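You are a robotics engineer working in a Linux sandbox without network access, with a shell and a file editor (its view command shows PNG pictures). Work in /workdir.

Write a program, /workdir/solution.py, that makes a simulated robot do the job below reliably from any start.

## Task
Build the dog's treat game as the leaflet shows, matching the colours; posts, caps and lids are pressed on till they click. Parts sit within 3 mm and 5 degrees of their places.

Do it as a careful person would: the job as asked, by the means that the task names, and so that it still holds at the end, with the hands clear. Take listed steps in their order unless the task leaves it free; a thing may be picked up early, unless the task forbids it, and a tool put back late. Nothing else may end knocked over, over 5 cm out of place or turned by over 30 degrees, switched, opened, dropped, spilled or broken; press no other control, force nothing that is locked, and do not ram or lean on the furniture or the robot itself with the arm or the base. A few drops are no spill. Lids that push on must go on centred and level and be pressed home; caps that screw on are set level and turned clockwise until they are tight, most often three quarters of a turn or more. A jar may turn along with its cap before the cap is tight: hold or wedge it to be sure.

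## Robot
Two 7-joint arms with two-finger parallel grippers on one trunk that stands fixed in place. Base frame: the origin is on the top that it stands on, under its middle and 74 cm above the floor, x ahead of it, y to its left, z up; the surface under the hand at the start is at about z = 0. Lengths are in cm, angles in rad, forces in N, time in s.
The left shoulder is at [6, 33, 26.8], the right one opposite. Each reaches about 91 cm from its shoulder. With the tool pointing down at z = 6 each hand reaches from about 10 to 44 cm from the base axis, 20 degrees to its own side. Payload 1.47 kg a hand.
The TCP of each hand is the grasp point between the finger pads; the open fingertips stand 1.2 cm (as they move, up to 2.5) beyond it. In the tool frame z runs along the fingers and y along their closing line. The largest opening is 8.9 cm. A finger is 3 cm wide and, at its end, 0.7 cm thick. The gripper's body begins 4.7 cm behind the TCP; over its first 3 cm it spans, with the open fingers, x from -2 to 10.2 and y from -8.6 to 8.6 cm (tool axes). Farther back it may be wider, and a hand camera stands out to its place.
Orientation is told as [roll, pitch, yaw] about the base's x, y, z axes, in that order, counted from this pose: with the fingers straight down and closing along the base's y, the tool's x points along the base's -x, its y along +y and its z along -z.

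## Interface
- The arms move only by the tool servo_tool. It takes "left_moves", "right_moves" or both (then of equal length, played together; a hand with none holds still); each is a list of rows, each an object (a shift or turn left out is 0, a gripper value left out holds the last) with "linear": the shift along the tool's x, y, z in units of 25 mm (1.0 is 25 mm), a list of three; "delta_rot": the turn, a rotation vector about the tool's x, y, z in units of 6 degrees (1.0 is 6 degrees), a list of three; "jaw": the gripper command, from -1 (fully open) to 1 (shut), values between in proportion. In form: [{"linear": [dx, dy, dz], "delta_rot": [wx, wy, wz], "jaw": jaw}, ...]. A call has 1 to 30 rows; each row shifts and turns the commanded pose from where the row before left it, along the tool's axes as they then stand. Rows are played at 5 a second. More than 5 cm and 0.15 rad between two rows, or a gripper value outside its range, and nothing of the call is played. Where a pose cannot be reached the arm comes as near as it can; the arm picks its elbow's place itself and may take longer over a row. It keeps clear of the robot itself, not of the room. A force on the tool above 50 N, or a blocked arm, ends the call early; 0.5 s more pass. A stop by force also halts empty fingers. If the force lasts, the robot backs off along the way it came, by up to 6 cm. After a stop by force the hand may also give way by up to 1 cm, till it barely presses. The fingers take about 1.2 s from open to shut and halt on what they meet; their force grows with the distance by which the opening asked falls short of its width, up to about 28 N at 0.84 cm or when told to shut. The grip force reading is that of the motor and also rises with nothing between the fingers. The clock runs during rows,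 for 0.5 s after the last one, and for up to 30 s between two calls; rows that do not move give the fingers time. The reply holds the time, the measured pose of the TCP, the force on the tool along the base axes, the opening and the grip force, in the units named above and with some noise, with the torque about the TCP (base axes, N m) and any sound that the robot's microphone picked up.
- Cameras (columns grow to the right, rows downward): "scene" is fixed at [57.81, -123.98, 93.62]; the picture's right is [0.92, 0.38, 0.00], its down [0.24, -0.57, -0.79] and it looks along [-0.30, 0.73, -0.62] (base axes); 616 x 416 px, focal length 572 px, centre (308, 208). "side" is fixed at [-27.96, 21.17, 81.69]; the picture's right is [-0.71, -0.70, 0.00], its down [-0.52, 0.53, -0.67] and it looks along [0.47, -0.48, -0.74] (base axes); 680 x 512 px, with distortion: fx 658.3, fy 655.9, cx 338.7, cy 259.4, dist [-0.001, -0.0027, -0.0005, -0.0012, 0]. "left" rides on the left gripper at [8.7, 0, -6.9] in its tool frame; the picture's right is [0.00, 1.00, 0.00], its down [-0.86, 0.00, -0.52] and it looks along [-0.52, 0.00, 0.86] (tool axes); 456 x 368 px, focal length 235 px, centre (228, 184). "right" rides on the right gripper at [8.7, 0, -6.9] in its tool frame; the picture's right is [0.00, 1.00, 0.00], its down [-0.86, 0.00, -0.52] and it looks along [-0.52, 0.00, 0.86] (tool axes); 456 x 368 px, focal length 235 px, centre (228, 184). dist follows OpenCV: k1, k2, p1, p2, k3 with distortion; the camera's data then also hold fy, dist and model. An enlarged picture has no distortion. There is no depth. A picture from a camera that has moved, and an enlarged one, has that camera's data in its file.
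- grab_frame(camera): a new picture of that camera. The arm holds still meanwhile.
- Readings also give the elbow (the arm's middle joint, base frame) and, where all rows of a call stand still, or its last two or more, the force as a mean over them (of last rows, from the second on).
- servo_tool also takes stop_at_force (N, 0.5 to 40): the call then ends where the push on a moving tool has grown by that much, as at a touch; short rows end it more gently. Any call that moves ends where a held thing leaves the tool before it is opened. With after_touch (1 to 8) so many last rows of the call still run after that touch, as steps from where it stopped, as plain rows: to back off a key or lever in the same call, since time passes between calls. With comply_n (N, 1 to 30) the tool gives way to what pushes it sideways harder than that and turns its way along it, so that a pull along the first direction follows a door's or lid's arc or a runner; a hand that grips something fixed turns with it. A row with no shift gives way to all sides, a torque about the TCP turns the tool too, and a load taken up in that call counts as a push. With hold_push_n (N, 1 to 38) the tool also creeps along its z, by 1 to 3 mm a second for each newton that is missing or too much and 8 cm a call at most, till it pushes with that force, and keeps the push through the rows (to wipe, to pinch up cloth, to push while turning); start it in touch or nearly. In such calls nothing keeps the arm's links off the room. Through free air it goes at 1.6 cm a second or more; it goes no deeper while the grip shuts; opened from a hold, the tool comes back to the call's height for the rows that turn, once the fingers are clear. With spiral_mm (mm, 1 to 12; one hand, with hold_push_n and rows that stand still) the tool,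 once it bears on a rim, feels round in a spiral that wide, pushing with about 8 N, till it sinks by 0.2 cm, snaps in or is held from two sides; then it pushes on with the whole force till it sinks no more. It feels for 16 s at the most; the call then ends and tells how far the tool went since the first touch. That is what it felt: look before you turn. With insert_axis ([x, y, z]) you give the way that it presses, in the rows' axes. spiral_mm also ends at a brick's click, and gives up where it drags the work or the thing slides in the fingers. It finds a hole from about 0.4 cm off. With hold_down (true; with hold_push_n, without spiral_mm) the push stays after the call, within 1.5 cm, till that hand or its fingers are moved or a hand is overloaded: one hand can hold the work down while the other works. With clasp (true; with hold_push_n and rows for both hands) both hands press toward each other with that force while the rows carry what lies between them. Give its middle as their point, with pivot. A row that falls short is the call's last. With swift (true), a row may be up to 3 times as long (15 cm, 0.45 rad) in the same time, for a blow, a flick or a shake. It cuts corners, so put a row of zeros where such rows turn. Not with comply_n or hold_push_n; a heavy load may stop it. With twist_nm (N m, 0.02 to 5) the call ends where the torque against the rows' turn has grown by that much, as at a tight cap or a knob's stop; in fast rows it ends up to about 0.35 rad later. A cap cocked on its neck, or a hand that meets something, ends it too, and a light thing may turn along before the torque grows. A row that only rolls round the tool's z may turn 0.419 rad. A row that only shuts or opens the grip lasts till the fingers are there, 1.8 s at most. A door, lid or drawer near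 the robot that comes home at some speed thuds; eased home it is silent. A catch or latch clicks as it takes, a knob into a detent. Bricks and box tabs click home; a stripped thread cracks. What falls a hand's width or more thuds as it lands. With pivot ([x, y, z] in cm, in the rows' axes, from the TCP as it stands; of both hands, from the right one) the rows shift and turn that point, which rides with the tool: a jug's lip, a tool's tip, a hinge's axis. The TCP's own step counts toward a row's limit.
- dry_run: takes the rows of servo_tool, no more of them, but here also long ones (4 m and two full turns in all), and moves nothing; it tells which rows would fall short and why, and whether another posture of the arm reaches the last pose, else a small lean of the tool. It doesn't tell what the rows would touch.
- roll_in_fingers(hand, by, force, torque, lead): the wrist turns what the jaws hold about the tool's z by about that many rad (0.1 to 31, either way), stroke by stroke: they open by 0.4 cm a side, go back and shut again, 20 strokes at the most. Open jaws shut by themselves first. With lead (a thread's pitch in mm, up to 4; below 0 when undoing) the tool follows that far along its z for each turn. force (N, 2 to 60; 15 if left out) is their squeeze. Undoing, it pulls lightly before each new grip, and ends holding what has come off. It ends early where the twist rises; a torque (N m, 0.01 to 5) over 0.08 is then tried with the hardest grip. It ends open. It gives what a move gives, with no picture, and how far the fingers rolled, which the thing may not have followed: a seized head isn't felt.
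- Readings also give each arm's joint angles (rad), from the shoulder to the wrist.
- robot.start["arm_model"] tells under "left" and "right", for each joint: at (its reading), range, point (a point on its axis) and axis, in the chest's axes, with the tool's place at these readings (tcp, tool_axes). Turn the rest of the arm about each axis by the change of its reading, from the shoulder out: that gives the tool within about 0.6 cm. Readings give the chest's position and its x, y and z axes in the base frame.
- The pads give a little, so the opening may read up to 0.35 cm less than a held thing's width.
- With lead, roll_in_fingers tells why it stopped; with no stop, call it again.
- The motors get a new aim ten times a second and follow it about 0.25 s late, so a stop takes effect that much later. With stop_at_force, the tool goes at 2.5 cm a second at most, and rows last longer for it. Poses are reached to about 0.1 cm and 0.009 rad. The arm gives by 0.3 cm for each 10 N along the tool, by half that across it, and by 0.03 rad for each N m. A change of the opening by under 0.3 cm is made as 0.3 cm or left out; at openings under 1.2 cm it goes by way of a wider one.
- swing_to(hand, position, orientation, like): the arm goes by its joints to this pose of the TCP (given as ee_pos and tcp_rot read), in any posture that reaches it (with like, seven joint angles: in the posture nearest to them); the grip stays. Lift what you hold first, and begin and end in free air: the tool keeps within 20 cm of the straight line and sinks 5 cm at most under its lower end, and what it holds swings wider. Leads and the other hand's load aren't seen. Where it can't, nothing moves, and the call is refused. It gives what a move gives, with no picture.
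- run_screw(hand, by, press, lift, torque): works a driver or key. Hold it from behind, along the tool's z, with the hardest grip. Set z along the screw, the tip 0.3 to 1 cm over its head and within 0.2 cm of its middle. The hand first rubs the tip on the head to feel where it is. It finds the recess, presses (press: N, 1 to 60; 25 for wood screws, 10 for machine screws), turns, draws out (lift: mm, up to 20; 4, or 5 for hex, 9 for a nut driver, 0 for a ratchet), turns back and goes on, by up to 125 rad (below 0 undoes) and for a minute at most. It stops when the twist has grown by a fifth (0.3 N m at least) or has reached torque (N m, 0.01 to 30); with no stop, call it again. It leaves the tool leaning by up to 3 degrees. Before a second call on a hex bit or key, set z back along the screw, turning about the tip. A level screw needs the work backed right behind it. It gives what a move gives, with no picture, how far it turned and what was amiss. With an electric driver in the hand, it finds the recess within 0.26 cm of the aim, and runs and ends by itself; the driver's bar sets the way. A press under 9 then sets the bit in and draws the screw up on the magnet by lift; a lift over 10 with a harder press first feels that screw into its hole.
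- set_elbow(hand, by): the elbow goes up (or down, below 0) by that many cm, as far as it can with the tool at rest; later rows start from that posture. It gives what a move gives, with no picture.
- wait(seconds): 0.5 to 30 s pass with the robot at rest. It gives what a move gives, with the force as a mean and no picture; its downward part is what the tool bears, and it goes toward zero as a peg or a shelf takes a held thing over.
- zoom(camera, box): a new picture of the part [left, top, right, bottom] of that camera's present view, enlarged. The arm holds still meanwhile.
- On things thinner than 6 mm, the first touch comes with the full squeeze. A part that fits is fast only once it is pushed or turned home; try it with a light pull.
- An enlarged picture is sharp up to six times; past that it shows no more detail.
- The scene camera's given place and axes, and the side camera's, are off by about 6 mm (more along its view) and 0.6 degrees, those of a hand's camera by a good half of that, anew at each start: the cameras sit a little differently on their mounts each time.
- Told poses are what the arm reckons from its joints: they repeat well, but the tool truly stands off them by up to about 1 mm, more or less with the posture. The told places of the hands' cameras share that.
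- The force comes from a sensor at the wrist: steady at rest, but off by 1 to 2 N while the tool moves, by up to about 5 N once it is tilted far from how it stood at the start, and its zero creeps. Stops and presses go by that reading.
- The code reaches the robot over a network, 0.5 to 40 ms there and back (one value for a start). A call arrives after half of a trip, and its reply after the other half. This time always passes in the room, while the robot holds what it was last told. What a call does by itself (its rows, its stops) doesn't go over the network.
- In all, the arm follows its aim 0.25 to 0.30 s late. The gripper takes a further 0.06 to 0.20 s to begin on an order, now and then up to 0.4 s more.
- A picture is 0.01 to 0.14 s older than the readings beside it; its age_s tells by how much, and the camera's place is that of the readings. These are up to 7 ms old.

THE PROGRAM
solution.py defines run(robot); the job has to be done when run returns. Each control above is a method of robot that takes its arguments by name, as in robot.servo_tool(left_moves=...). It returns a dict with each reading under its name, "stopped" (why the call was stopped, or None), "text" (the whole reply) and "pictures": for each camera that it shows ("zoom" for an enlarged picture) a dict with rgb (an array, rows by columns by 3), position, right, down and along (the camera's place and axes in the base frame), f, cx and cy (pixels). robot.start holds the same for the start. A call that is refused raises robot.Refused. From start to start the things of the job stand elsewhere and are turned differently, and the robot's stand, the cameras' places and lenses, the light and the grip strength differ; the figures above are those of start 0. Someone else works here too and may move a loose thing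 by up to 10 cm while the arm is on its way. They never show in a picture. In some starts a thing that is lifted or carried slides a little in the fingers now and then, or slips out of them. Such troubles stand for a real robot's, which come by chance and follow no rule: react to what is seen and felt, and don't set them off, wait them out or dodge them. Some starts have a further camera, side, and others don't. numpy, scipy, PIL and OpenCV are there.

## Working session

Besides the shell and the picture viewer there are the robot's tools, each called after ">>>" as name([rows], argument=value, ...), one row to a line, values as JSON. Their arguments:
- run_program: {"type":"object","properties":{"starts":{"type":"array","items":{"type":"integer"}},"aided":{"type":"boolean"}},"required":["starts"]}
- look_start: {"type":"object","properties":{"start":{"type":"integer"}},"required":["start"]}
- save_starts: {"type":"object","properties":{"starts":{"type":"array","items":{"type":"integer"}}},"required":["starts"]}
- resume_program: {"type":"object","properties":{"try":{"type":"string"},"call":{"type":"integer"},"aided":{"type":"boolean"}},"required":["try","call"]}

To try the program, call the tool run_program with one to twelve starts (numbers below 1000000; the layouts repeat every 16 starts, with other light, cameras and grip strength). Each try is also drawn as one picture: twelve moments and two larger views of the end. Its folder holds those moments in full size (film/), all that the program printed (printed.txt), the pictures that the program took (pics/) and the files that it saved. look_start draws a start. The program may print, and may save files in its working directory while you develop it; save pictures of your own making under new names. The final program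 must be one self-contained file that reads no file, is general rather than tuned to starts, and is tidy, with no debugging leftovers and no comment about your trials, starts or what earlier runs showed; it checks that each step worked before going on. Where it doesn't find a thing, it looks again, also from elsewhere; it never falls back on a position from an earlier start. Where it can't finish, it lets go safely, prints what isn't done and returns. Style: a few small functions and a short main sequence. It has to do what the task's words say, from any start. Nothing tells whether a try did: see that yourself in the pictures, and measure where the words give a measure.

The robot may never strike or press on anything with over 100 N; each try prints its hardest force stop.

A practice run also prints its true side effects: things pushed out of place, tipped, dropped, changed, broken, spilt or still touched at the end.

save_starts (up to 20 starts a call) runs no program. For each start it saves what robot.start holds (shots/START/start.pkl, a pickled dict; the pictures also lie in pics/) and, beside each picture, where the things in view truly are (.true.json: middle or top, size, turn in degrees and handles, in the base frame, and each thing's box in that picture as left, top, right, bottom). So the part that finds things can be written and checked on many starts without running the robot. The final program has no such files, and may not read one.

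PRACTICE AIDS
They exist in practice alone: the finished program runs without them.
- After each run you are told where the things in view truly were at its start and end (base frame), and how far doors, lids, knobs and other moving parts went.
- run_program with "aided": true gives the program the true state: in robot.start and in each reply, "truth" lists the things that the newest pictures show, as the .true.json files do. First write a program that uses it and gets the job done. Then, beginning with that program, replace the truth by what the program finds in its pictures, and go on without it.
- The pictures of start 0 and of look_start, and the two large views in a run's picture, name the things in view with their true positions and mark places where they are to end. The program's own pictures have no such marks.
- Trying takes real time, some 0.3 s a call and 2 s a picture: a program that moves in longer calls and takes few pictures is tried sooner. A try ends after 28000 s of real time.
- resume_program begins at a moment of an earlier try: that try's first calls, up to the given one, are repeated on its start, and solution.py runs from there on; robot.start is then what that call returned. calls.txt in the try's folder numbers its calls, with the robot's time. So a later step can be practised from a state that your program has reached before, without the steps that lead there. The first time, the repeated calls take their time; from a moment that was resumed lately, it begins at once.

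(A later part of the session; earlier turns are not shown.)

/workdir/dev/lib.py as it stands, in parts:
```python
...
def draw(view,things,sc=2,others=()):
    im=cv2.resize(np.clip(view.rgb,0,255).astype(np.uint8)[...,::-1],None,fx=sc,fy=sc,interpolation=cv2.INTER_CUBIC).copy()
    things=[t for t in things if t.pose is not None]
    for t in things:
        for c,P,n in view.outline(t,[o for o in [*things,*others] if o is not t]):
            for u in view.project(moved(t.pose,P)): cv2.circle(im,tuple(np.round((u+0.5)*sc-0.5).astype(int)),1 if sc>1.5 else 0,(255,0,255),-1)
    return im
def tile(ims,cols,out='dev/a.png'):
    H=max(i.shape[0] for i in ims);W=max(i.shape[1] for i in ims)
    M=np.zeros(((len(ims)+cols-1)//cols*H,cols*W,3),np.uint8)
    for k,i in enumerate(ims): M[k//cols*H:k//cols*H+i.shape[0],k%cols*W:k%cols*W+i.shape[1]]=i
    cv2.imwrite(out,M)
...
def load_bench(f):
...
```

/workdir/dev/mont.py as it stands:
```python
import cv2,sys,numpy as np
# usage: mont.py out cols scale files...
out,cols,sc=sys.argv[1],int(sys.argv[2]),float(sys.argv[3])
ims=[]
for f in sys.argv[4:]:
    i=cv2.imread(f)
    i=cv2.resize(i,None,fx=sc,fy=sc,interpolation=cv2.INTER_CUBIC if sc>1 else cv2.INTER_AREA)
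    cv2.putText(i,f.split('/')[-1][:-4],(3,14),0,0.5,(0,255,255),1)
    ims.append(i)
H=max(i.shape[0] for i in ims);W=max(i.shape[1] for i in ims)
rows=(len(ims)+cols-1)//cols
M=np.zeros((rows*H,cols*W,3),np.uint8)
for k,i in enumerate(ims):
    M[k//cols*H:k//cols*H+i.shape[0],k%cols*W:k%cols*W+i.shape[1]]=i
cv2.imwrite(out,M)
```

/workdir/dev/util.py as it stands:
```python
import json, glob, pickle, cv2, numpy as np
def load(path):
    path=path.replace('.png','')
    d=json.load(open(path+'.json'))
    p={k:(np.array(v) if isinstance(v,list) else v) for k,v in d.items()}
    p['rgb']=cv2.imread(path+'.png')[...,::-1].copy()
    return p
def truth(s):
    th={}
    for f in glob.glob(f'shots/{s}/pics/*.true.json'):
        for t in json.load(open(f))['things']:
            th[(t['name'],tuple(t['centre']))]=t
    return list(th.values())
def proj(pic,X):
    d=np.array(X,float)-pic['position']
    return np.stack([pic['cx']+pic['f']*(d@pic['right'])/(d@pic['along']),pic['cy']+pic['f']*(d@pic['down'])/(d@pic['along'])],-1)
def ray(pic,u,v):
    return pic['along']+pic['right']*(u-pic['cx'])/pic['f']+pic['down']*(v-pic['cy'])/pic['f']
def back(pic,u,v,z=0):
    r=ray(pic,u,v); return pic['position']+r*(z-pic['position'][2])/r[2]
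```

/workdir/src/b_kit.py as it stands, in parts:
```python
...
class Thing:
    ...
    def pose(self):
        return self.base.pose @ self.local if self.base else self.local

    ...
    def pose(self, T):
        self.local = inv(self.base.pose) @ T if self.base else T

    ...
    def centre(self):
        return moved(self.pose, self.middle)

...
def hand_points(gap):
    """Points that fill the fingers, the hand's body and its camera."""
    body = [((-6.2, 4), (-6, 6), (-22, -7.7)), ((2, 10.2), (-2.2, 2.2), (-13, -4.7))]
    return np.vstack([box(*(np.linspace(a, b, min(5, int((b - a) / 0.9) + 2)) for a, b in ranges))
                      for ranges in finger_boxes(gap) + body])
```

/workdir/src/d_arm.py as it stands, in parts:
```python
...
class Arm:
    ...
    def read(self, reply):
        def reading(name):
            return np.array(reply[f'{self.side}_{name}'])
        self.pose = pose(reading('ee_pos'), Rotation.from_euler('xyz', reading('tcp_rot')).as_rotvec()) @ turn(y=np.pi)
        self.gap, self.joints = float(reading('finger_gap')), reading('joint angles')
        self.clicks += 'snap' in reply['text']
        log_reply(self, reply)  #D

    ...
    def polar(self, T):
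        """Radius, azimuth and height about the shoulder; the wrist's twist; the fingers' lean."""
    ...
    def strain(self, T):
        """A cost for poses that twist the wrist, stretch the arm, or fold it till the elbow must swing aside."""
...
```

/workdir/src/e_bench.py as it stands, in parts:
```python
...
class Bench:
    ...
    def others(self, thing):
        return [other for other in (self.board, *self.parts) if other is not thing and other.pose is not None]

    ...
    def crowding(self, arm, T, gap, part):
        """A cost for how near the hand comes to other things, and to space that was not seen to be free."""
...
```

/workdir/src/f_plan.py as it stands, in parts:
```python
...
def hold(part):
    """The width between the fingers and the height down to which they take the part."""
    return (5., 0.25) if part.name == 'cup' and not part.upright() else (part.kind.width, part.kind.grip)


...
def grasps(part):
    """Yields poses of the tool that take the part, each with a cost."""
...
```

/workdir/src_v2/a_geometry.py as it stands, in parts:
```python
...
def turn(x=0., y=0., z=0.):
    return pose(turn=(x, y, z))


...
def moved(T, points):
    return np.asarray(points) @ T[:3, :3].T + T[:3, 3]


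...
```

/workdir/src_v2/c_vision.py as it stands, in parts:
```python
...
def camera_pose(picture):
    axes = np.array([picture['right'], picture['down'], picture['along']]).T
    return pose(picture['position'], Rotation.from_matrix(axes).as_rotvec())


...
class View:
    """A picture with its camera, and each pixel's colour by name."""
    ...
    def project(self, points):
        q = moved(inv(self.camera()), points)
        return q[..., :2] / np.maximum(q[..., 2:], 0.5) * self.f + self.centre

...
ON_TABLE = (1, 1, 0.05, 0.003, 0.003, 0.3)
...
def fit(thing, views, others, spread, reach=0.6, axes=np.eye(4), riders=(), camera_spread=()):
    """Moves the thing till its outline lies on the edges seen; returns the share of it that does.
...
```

```bash
cd /workdir; cat > dev/t10.py <<'E'
exec(open('/workdir/dev/lib.py').read())
b,p,tr=load_bench(sys.argv[1])
for a in b.arms: a.mishaps=[]
if len(sys.argv)>2: exec(sys.argv[2])
print(p,p.centre(),p.pose[:3,2],[ (a.side,a.parked) for a in b.arms])
for arm in b.arms:
  rows=[]
  for T,c in grasps(p):
    s=arm.strain(T); rows.append((c+s,c,s,T))
  for tot,c,s,T in sorted(rows,key=lambda r:r[0])[:14]:
    if tot<np.inf:
        pts=moved(T,hand_points(hold(p)[0]+2))
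        print(arm.side,f'{c:.1f} {s:.1f} crowd {b.crowding(arm,T,hold(p)[0]+2,p):.1f} low {pts[:,2].min():.2f}',arm.polar(T))
E
python3 dev/t10.py runs/018_start12/trouble9.pkl; grep -A22 "TROUBLE 8" runs/018_start12/log.txt | grep -v search | cut -c1-150; python3 dev/t10.py runs/018_start9/trouble6.pkl; grep -A12 "TROUBLE 5" runs/018_start9/log.txt | grep -v search | cut -c1-150
```

```text
orange lid [41.49 -8.79  2.5 ] [-0.83 -0.56 -0.01] [('left', True), ('right', False)]
left 0.0 0.4 crowd 0.0 low 1.75 [54.73 -0.88  3.56  1.48 -0.    0.  ]
left 0.0 0.6 crowd 0.0 low 1.75 [54.73 -0.88  3.56 -1.67 -0.    0.  ]
left 1.5 0.4 crowd 0.0 low 1.53 [54.75 -0.88  3.55  1.47 -0.15  0.01]
left 1.5 0.4 crowd 0.0 low 1.53 [54.7  -0.89  3.55  1.48  0.15 -0.01]
left 1.5 0.6 crowd 0.6 low 1.53 [54.7  -0.89  3.55 -1.66  0.15 -0.01]
left 1.5 0.6 crowd 0.0 low 1.53 [54.75 -0.88  3.55 -1.67 -0.15  0.01]
left 3.0 0.4 crowd 0.0 low 1.34 [54.68 -0.89  3.51  1.49  0.3  -0.03]
left 3.0 0.5 crowd 0.0 low 1.34 [54.78 -0.88  3.51  1.47 -0.3   0.03]
left 3.0 0.5 crowd 41.5 low 1.34 [54.68 -0.89  3.51 -1.65  0.3  -0.03]
left 3.0 0.6 crowd 0.0 low 1.34 [54.78 -0.88  3.51 -1.67 -0.3   0.03]
left 4.5 0.4 crowd 4.8 low 1.17 [54.66 -0.9   3.45  1.49  0.45 -0.04]
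left 4.5 0.7 crowd 0.0 low 1.17 [54.8  -0.87  3.45 -1.68 -0.45  0.05]
left 5.0 0.4 crowd inf low -0.30 [54.21 -0.88  3.42  1.47 -0.05 -0.52]
left 5.0 0.6 crowd inf low 0.04 [54.21 -0.88  3.76 -1.67 -0.05 -0.52]
right 0.0 0.0 crowd 0.0 low 1.75 [42.07  0.6   3.56 -0.01  0.    0.  ]
right 1.5 0.0 crowd 0.0 low 1.53 [42.27  0.6   3.55 -0.01  0.    0.15]
right 1.5 0.0 crowd 0.0 low 1.53 [41.75  0.6   3.55 -0.01 -0.   -0.15]
right 3.0 0.0 crowd 0.0 low 1.34 [42.5   0.6   3.51 -0.01  0.    0.3 ]
right 3.0 0.0 crowd 0.0 low 1.34 [41.46  0.6   3.51 -0.01 -0.   -0.3 ]
right 4.5 0.0 crowd 4.8 low 1.17 [41.22  0.6   3.45 -0.01 -0.   -0.45]
right 5.0 0.0 crowd inf low 0.04 [42.07  0.59  3.76  0.01  0.52  0.01]
right 5.0 0.0 crowd inf low -0.30 [42.07  0.61  3.42 -0.02 -0.52  0.01]
right 5.2 0.1 crowd 0.0 low 1.10 [42.88  0.6   3.42 -0.01  0.    0.52]
right 6.0 0.0 crowd 118.7 low 1.03 [41.03  0.6   3.37 -0.01 -0.   -0.6 ]
right 6.5 0.0 crowd inf low -0.49 [41.76  0.61  3.41  0.02 -0.52 -0.15]
right 6.5 0.0 crowd inf low 0.04 [41.75  0.59  3.93 -0.03  0.52 -0.15]
right 6.5 0.0 crowd inf low 0.04 [42.27  0.59  3.93  0.05  0.52  0.16]
right 6.5 0.0 crowd inf low -0.49 [42.28  0.61  3.41 -0.06 -0.52  0.17]
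TROUBLE 8 t=1544.3 orange lid it did not stand up
fit#90 t=1556.9 board 0.95 [ 24.32 -23.09   1.42] -78.89
orient orange lid [0. 0. 0. 0.]
fit#91 t=1571.4 orange lid 0.96 [41.7  -9.22  2.62] 124.38 [41.08 -9.64  2.64][-49.26  92.59 -94.75]
    truth orange lid [ 0.1  -0.02  0.12] 90 91
error orange lid [ -3.14 -16.35 -11.24] [91.11 -5.21 -5.4 ]
===== orange lid
plan orange lid right 11.21 False [44.72  0.59  3.41  0.01 -0.01  0.52] [49.    1.3   2.63  0.   -0.   -1.05]
find orange lid 1.00 [41.78 -9.03  2.58]
find green cup 0.85 [ 31.27 -57.09   2.28]
orient orange lid [0.   0.   0.16 0.15]
fit#92 t=1580.8 orange lid 1.00 [41.85 -8.99  2.62] 124.52
plan orange lid right 19.81 False [42.23  0.59  3.69  0.01 -0.   -0.  ] [42.    0.6   3.59 -0.   -0.   -0.  ]
find orange lid 1.00 [41.71 -9.13  2.66]
orient orange lid [0.04 0.03 0.   0.  ]
fit#93 t=1589.9 orange lid 1.00 [41.75 -9.09  2.72] 124.39
blue post [  0.64 -16.94   1.51] [-1.   -0.03  0.  ] [('left', True), ('right', True)]
left 0.1 0.4 crowd 1.8 low 0.46 [51.   -1.76  2.76 -1.35  0.   -0.01]
left 0.1 0.6 crowd 1.8 low 0.46 [51.   -1.76  2.76  1.79  0.   -0.01]
left 1.6 0.4 crowd 2.5 low 0.32 [51.08 -1.77  2.82 -1.34  0.15  0.02]
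left 1.6 0.4 crowd 1.4 low 0.32 [50.95 -1.76  2.82 -1.35 -0.14 -0.04]
left 1.6 0.6 crowd 1.2 low 0.27 [50.95 -1.76  2.77  1.79 -0.14 -0.04]
left 1.6 0.6 crowd 2.2 low 0.27 [51.08 -1.77  2.77  1.8   0.15  0.02]
left 3.1 0.4 crowd 2.7 low 0.31 [51.15 -1.78  2.95 -1.33  0.29  0.06]
left 3.1 0.4 crowd 1.8 low 0.31 [50.9  -1.75  2.95 -1.36 -0.29 -0.08]
left 3.1 0.6 crowd 1.2 low 0.26 [50.9  -1.75  2.91  1.78 -0.29 -0.08]
left 3.1 0.7 crowd 2.3 low 0.26 [51.15 -1.78  2.91  1.81  0.29  0.06]
left 4.6 0.4 crowd 1.5 low 0.30 [50.84 -1.75  3.03 -1.36 -0.44 -0.1 ]
left 4.6 0.7 crowd 2.0 low 0.25 [51.22 -1.78  2.98  1.81  0.44  0.1 ]
left 5.3 0.4 crowd 3.1 low 0.29 [51.24 -1.78  3.04 -1.32  0.51  0.11]
left 5.3 0.6 crowd 0.5 low 0.25 [50.81 -1.75  2.99  1.77 -0.51 -0.12]
right 1.6 1.7 crowd 2.5 low 0.32 [18.87  2.14  2.82  1.04 -0.12  0.09]
right 3.1 0.2 crowd 2.7 low 0.31 [19.03  2.15  2.95  1.02 -0.25  0.17]
right 1.6 2.4 crowd 2.2 low 0.27 [18.87  2.14  2.77 -2.1  -0.12  0.09]
right 3.1 0.9 crowd 2.3 low 0.26 [19.03  2.15  2.91 -2.12 -0.25  0.17]
right 0.1 4.6 crowd 1.8 low 0.46 [18.69  2.12  2.76  1.05  0.01  0.01]
right 0.1 5.3 crowd 1.8 low 0.46 [18.69  2.12  2.76 -2.09  0.01  0.01]
right 5.3 0.2 crowd 3.1 low 0.29 [19.22  2.17  3.04  1.01 -0.43  0.29]
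right 4.6 0.9 crowd 2.0 low 0.25 [19.16  2.16  2.98 -2.13 -0.38  0.25]
right 6.1 0.9 crowd 2.3 low 0.24 [19.28  2.17  2.99 -2.14 -0.5   0.33]
right 7.6 0.9 crowd 2.4 low 0.22 [19.36  2.18  2.94 -2.14 -0.62  0.42]
right 10.6 0.9 crowd 3.5 low 0.18 [19.42  2.18  2.65 -2.15 -0.87  0.58]
TROUBLE 5 t=541.7 blue post no hand can move it
fit#29 t=552.1 board 0.93 [ 31.29 -23.26   1.41] -66.35
orient blue post [ 0.02 -0.15 -0.    0.28]
fit#30 t=567.3 blue post 0.83 [  0.64 -16.94   0.37] -95.99 [  6.63 -16.75   0.36][ 125.93    1.17 -126.12]
    truth blue post [-0.06  0.46 -1.13] 90 90
error blue post [27.69 29.54 -5.29] [-51.92  78.81  54.06]
===== blue post
no reach left 15.80 [51.15 -1.78  2.95 -1.33  0.29  0.06] [55.   -0.88 11.05 -0.   -0.   -1.27]
no reach left 15.84 [51.15 -1.78  2.95 -1.33  0.29  0.06] [55.   -0.88 11.05 -0.   -0.   -1.27]
```

```bash
cd /workdir; f(){ grep -B$3 "TROUBLE $2 " runs/018_start$1/log.txt | grep -vE "search|^error|no reach" | cut -c1-160; echo; }; f 12 3 22; f 12 13 26; f 7 4 12; f 2 2 10; f 14 2 8; f 14 12 5
```

```text
orient blue post [ 0.05  0.   -0.07 -0.05]
fit#24 t=363.8 blue post 0.98 [15.4   0.35  5.82] -15.57
plan blue post right 35.22 False [34.68  1.26 11.26  1.6   1.05  0.04] [36.    1.3   3.01  0.   -0.    0.52]
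last look 0.98 0.03
carry 28.84
set down [ 0.04  0.04 -0.09] [ 1.51  0.39 -0.21  2.15  0.08  1.12 -0.07]
plan blue post right 58.27 False [26.2   1.3   2.75 -0.    0.01 -0.  ] [36.    1.3   2.74  0.   -0.   -0.  ]
find blue post 0.96 [14.29 -3.37  1.51]
orient blue post [ 0.17  0.   -0.07  0.  ]
fit#25 t=418.1 blue post 0.95 [14.29 -3.37  1.49] -47.80
plan blue post right 58.26 False [26.6   1.3   2.77  0.01  0.01  0.15] [36.    1.3   2.79  0.   -0.    0.15]
find blue post 0.90 [14.27 -3.46  1.43]
orient blue post [ 0.15  0.   -0.07  0.  ]
fit#26 t=439.8 blue post 0.87 [14.26 -3.45  1.43] -54.77
plan blue post right 58.83 False [26.52  1.3   2.69  0.01  0.01  0.15] [36.    1.3   2.79  0.   -0.    0.15]
last look 0.41 0.23
TROUBLE 3 t=450.1 blue post the fingers closed to 0.0 cm

===== green cup
plan green cup right 7.85 True [28.13 -0.45  6.01 -0.09  0.04  0.52] [16.85  0.61  8.06  1.68 -0.52 -0.05]
find green cup 0.91 [ 30.9  -44.84   2.25]
orient green cup [0. 0. 0. 0.]
fit#147 t=2661.4 green cup 0.87 [ 30.76 -44.77   2.13] -7.44
plan green cup right 7.78 True [27.27 -0.47  5.98  1.39  0.59 -0.11] [16.84  0.61  8.04 -1.47 -0.6  -0.06]
find green cup 1.00 [ 30.71 -44.83   2.09]
orient green cup [0. 0. 0. 0.]
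fit#148 t=2671.0 green cup 1.00 [ 30.72 -44.83   2.08] -11.99
plan green cup right 7.85 True [28.03 -0.44  5.95  0.23 -0.12  0.51] [16.85  0.61  8.06  1.68 -0.51 -0.05]
find green cup 0.89 [ 30.69 -44.77   2.04]
orient green cup [0. 0. 0. 0.]
fit#149 t=2682.2 green cup 0.89 [ 30.58 -44.73   1.98] -33.40
plan green cup right 7.81 True [27.14 -0.47  5.84  1.46  0.6  -0.07] [16.84  0.61  8.04 -1.47 -0.6  -0.06]
find green cup 1.00 [ 30.74 -44.83   2.  ]
orient green cup [0. 0. 0. 0.]
fit#150 t=2692.7 green cup 1.00 [ 30.73 -44.82   2.06] -34.20
plan green cup right 7.84 True [28.05 -0.45  5.92 -0.15  0.08  0.51] [16.85  0.61  8.06  1.68 -0.52 -0.05]
TROUBLE 13 t=2692.7 green cup it was not made out

===== yellow cap
plan yellow cap right 17.32 False [44.19  0.46  3.01 -0.56  0.29  0.43] [49.    1.3   2.64  0.   -0.   -1.05]
find yellow cap 0.99 [ 43.98 -13.34   1.83]
find orange lid 0.80 [33.79 10.19  0.85]
find orange lid 1.00 [43.32  2.01  0.74]
orient yellow cap [ 0.    0.   -0.05 -0.05]
fit#54 t=702.8 yellow cap 0.99 [ 43.95 -13.34   1.81] 82.21
plan yellow cap right 17.11 False [44.1   0.46  2.91 -0.59  0.3   0.43] [49.    1.3   2.64  0.   -0.   -1.05]
TROUBLE 4 t=707.5 yellow cap stopped in row 1 (right hand): the force on the tool changed by as much as was asked; the commanded pose now lies on the row's line

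find yellow cap 1.00 [35.79 -5.43  1.88]
find blue cap 1.00 [18.6  -0.97  0.81]
find orange lid 0.99 [31.54 -2.01  0.89]
orient yellow cap [0.07 0.07 0.   0.  ]
fit#40 t=448.2 yellow cap 0.98 [35.82 -5.39  1.9 ] 158.38
plan yellow cap right 66.26 False [40.47  0.75  3.05  0.45 -0.13  0.27] [30.   -1.22  3.05  0.   -0.    0.3 ]
last look 1.00 0.04
TROUBLE 2 t=456.9 yellow cap stopped in row 9 (right hand): the force on the tool changed by as much as was asked; the commanded pose now lies on the row's line

TROUBLE 2 t=159.6 red post no hand can move it

fit#122 t=2210.5 tube 0.70 [ 27.82 -31.57   9.12] 88.81 [-0.06  0.01  0.03][  0.16  -0.11 179.96]
over [-1  0  0] [-2.58  0.3   4.95] [-0.14 -6.08  0.3 ]
dipped [-1  0  0] [-2.6   0.41 -2.05] [-0.18 -6.08 -0.33]
righted [-1  0  0] [ 2.1   1.3  -0.38] [ 0.46 -0.34  0.42]
lowered [-1  0  0] [ 0.9   4.02 -4.67] [ 0.23 -0.06 -0.25]
TROUBLE 12 t=2224.1 orange lid the left hand fell short of its aim
```

```bash
cd /workdir; cat runs/018_start10/pics/983_right.json | cut -c1-600; echo; cat dev/util.py; ls runs/018_start10/pics/*.png | tail -14; tail -42 runs/018_start10/calls.txt | grep -E "grab|zoom"; python3 dev/mont.py dev/m0.png 4 0.75 runs/018_start12/fit02{1,2,3,4,5,6}.jpg runs/018_start2/fit040.jpg runs/018_start14/fit00{4,5}.jpg; grep -A14 "TROUBLE 2 " runs/018_start12/log.txt | grep -v search | cut -c1-150
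```

```text
{"position": [23.12, -61.11, 15.93], "right": [-0.9126, 0.4088, 0.0053], "down": [0.2754, 0.6053, 0.7469], "along": [0.3021, 0.683, -0.665], "f": 234.7, "cx": 228.0, "cy": 184.0, "age_s": 0.039}

import json, glob, pickle, cv2, numpy as np
def load(path):
    path=path.replace('.png','')
    d=json.load(open(path+'.json'))
    p={k:(np.array(v) if isinstance(v,list) else v) for k,v in d.items()}
    p['rgb']=cv2.imread(path+'.png')[...,::-1].copy()
    return p
def truth(s):
    th={}
    for f in glob.glob(f'shots/{s}/pics/*.true.json'):
        for t in json.load(open(f))['things']:
            th[(t['name'],tuple(t['centre']))]=t
    return list(th.values())
def proj(pic,X):
    d=np.array(X,float)-pic['position']
    return np.stack([pic['cx']+pic['f']*(d@pic['right'])/(d@pic['along']),pic['cy']+pic['f']*(d@pic['down'])/(d@pic['along'])],-1)
def ray(pic,u,v):
    return pic['along']+pic['right']*(u-pic['cx'])/pic['f']+pic['down']*(v-pic['cy'])/pic['f']
def back(pic,u,v,z=0):
    r=ray(pic,u,v); return pic['position']+r*(z-pic['position'][2])/r[2]
runs/018_start10/pics/952_right.png
runs/018_start10/pics/953_zoom.png
runs/018_start10/pics/958_right.png
runs/018_start10/pics/966_right.png
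runs/018_start10/pics/969_right.png
runs/018_start10/pics/972_right.png
runs/018_start10/pics/973_zoom.png
runs/018_start10/pics/977_right.png
runs/018_start10/pics/978_zoom.png
runs/018_start10/pics/983_right.png
runs/018_start10/pics/991_right.png
runs/018_start10/pics/994_right.png
runs/018_start10/pics/997_right.png
runs/018_start10/pics/998_zoom.png
936 1446.4 s grab_frame
937 1446.5 s zoom
940 1451.8 s grab_frame
941 1451.9 s zoom
946 1463.3 s grab_frame
954 1479.5 s grab_frame
957 1484.2 s grab_frame
960 1489.6 s grab_frame
961 1489.7 s zoom
964 1495.0 s grab_frame
965 1495.1 s zoom
970 1506.6 s grab_frame
TROUBLE 2 t=283.2 blue post test drop
fit#20 t=291.2 board 0.92 [ 24.31 -23.03   1.42] -79.16
orient blue post [ 0.02 -0.14  0.01 -0.11]
fit#21 t=306.7 blue post 0.96 [11.15  2.5   1.54] 51.93 [6.42 6.2  1.4 ][81.39 40.87 39.85]
    truth blue post [0.15 0.   0.04] 90 89
error blue post [37.15 12.13 -5.01] [ 83.61 -36.84 -39.45]
===== blue post
plan blue post right 9.93 False [33.57  1.29  3.05  1.18  0.43 -0.15] [36.    1.3  11.35  0.   -0.    1.1 ]
find blue post 0.99 [11.08  2.46  1.57]
```

View /workdir/dev/m0.png

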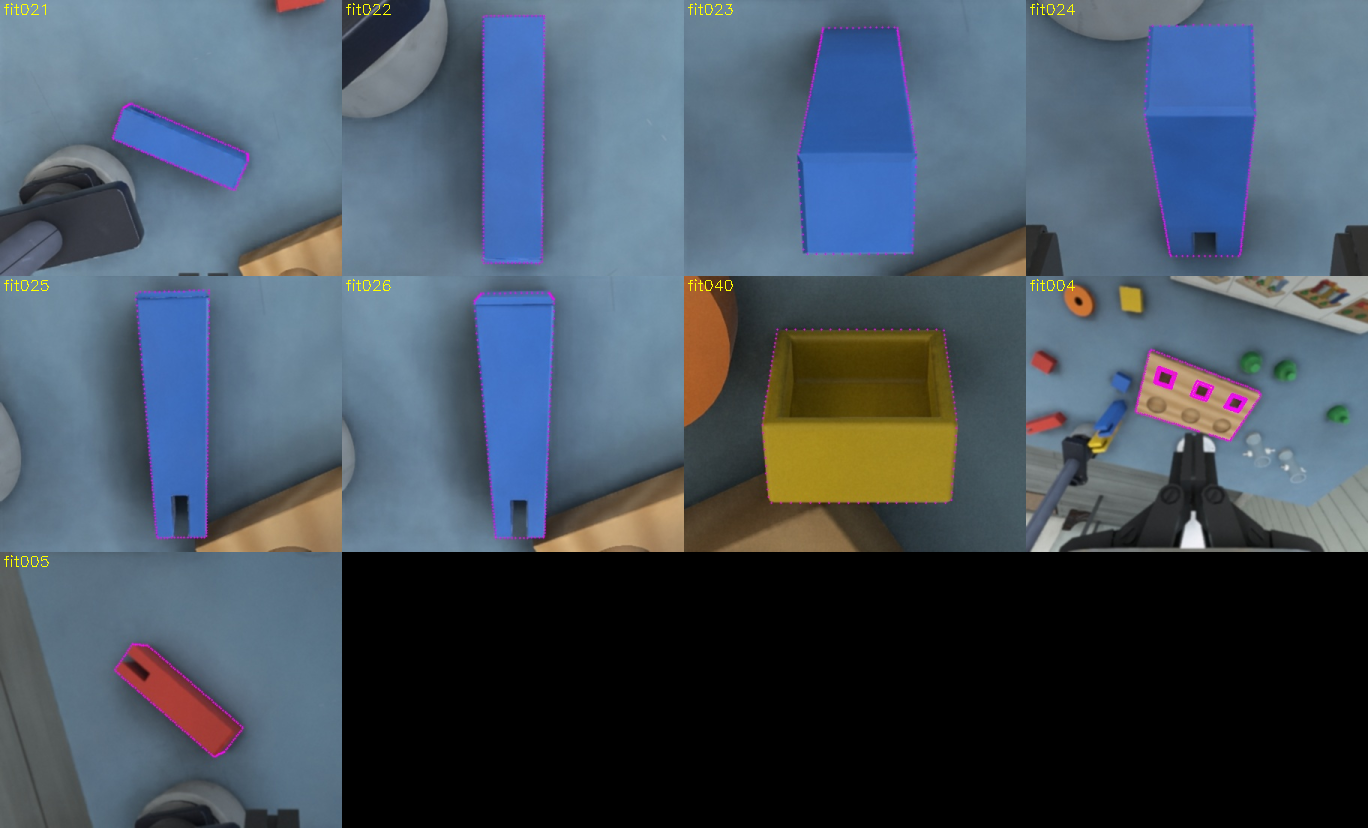

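```bash
cd /workdir; cat >> dev/lib.py <<'E'
MOUNT=pose((8.7,0,-6.9),Rotation.from_matrix(np.array([[0,1,0],[-0.857,0,-0.515],[-0.515,0,0.857]]).T).as_rotvec())
def load_view(b,f,gap=0.,wide=None):
    p=load(f); w=load(wide) if wide else p
    arm=b.arms[0 if 'left' in (wide or f) else 1]; arm.pose=camera_pose(w)@inv(MOUNT); arm.gap=gap
    return View(p,arm)
E
cat > dev/t11.py <<'E'
exec(open('/workdir/dev/lib.py').read())
def log(*a): pass
ims=[]
for run,tp,files in (('018_start10','trouble15',[('983_right',None),('958_right',None)]),('018_start3','trouble8',[('546_left',None),('547_zoom','546_left'),('553_left',None)])):
  b,p,tr=load_bench(f'runs/{run}/{tp}.pkl'); t=min(tr,key=lambda t:norm(p.centre()-t['centre'])); T0=p.pose
  for mode in ('as is','no boss','no boss, snapped'):
    for pc in p.pieces[4:]: pc.shows=(True,False) if mode=='as is' else (True,)
    for f,w in files:
        v=load_view(b,f'runs/{run}/pics/{f}',6.4,w and f'runs/{run}/pics/{w}')
        p.pose=T0
        if 'snap' in mode:
            ax=np.cross(T0[:3,2],(0,0,1)); ax/=norm(ax); c=p.centre(); p.pose=pose(c*(1,1,0)+(0,0,2.2))@turn(*(-ax*np.arcsin(T0[2,2])))@pose(-c)@T0
        s=fit(p,[v],b.others(p),ON_TABLE); print(run,mode,f,round(s,2),p.centre()-t['centre'],round(p.pose[2,2],3))
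        if 'snap' in mode:
            im=draw(v,[p],3 if not w else 1,b.others(p)); 
            if not w: u=np.int32(v.project(p.centre())*3); im=im[max(0,u[1]-200):u[1]+200,max(0,u[0]-200):u[0]+200]
            ims.append(im)
tile(ims,3)
E
python3 dev/t11.py
```

```text
018_start10 as is 983_right 0.38 [-0.    0.01  0.4 ] -0.089
018_start10 as is 958_right 0.38 [-0.03  0.02  0.4 ] -0.088
018_start10 no boss 983_right 0.32 [-0.01  0.01  0.41] -0.088
018_start10 no boss 958_right 0.32 [-0.04  0.02  0.41] -0.088
018_start10 no boss, snapped 983_right 0.62 [ 0.17  0.19 -0.13] 0.004
018_start10 no boss, snapped 958_right 0.62 [ 0.13  0.21 -0.12] 0.005
018_start3 as is 546_left 0.4 [-0.05 -0.09  0.37] -0.09
018_start3 as is 547_zoom 0.31 [-0.1  -0.18  0.37] -0.089
018_start3 as is 553_left 0.36 [-0.02 -0.17  0.35] -0.089
018_start3 no boss 546_left 0.4 [-0.09 -0.03  0.39] -0.09
018_start3 no boss 547_zoom 0.4 [-1.05 -0.92  0.29] -0.089
018_start3 no boss 553_left 0.37 [-0.03 -0.18  0.35] -0.088
018_start3 no boss, snapped 546_left 0.7 [-0.05 -0.04 -0.  ] 0.001
018_start3 no boss, snapped 547_zoom 0.76 [-0.05 -0.04 -0.02] 0.002
018_start3 no boss, snapped 553_left 0.69 [-0.04 -0.07  0.01] 0.001
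```

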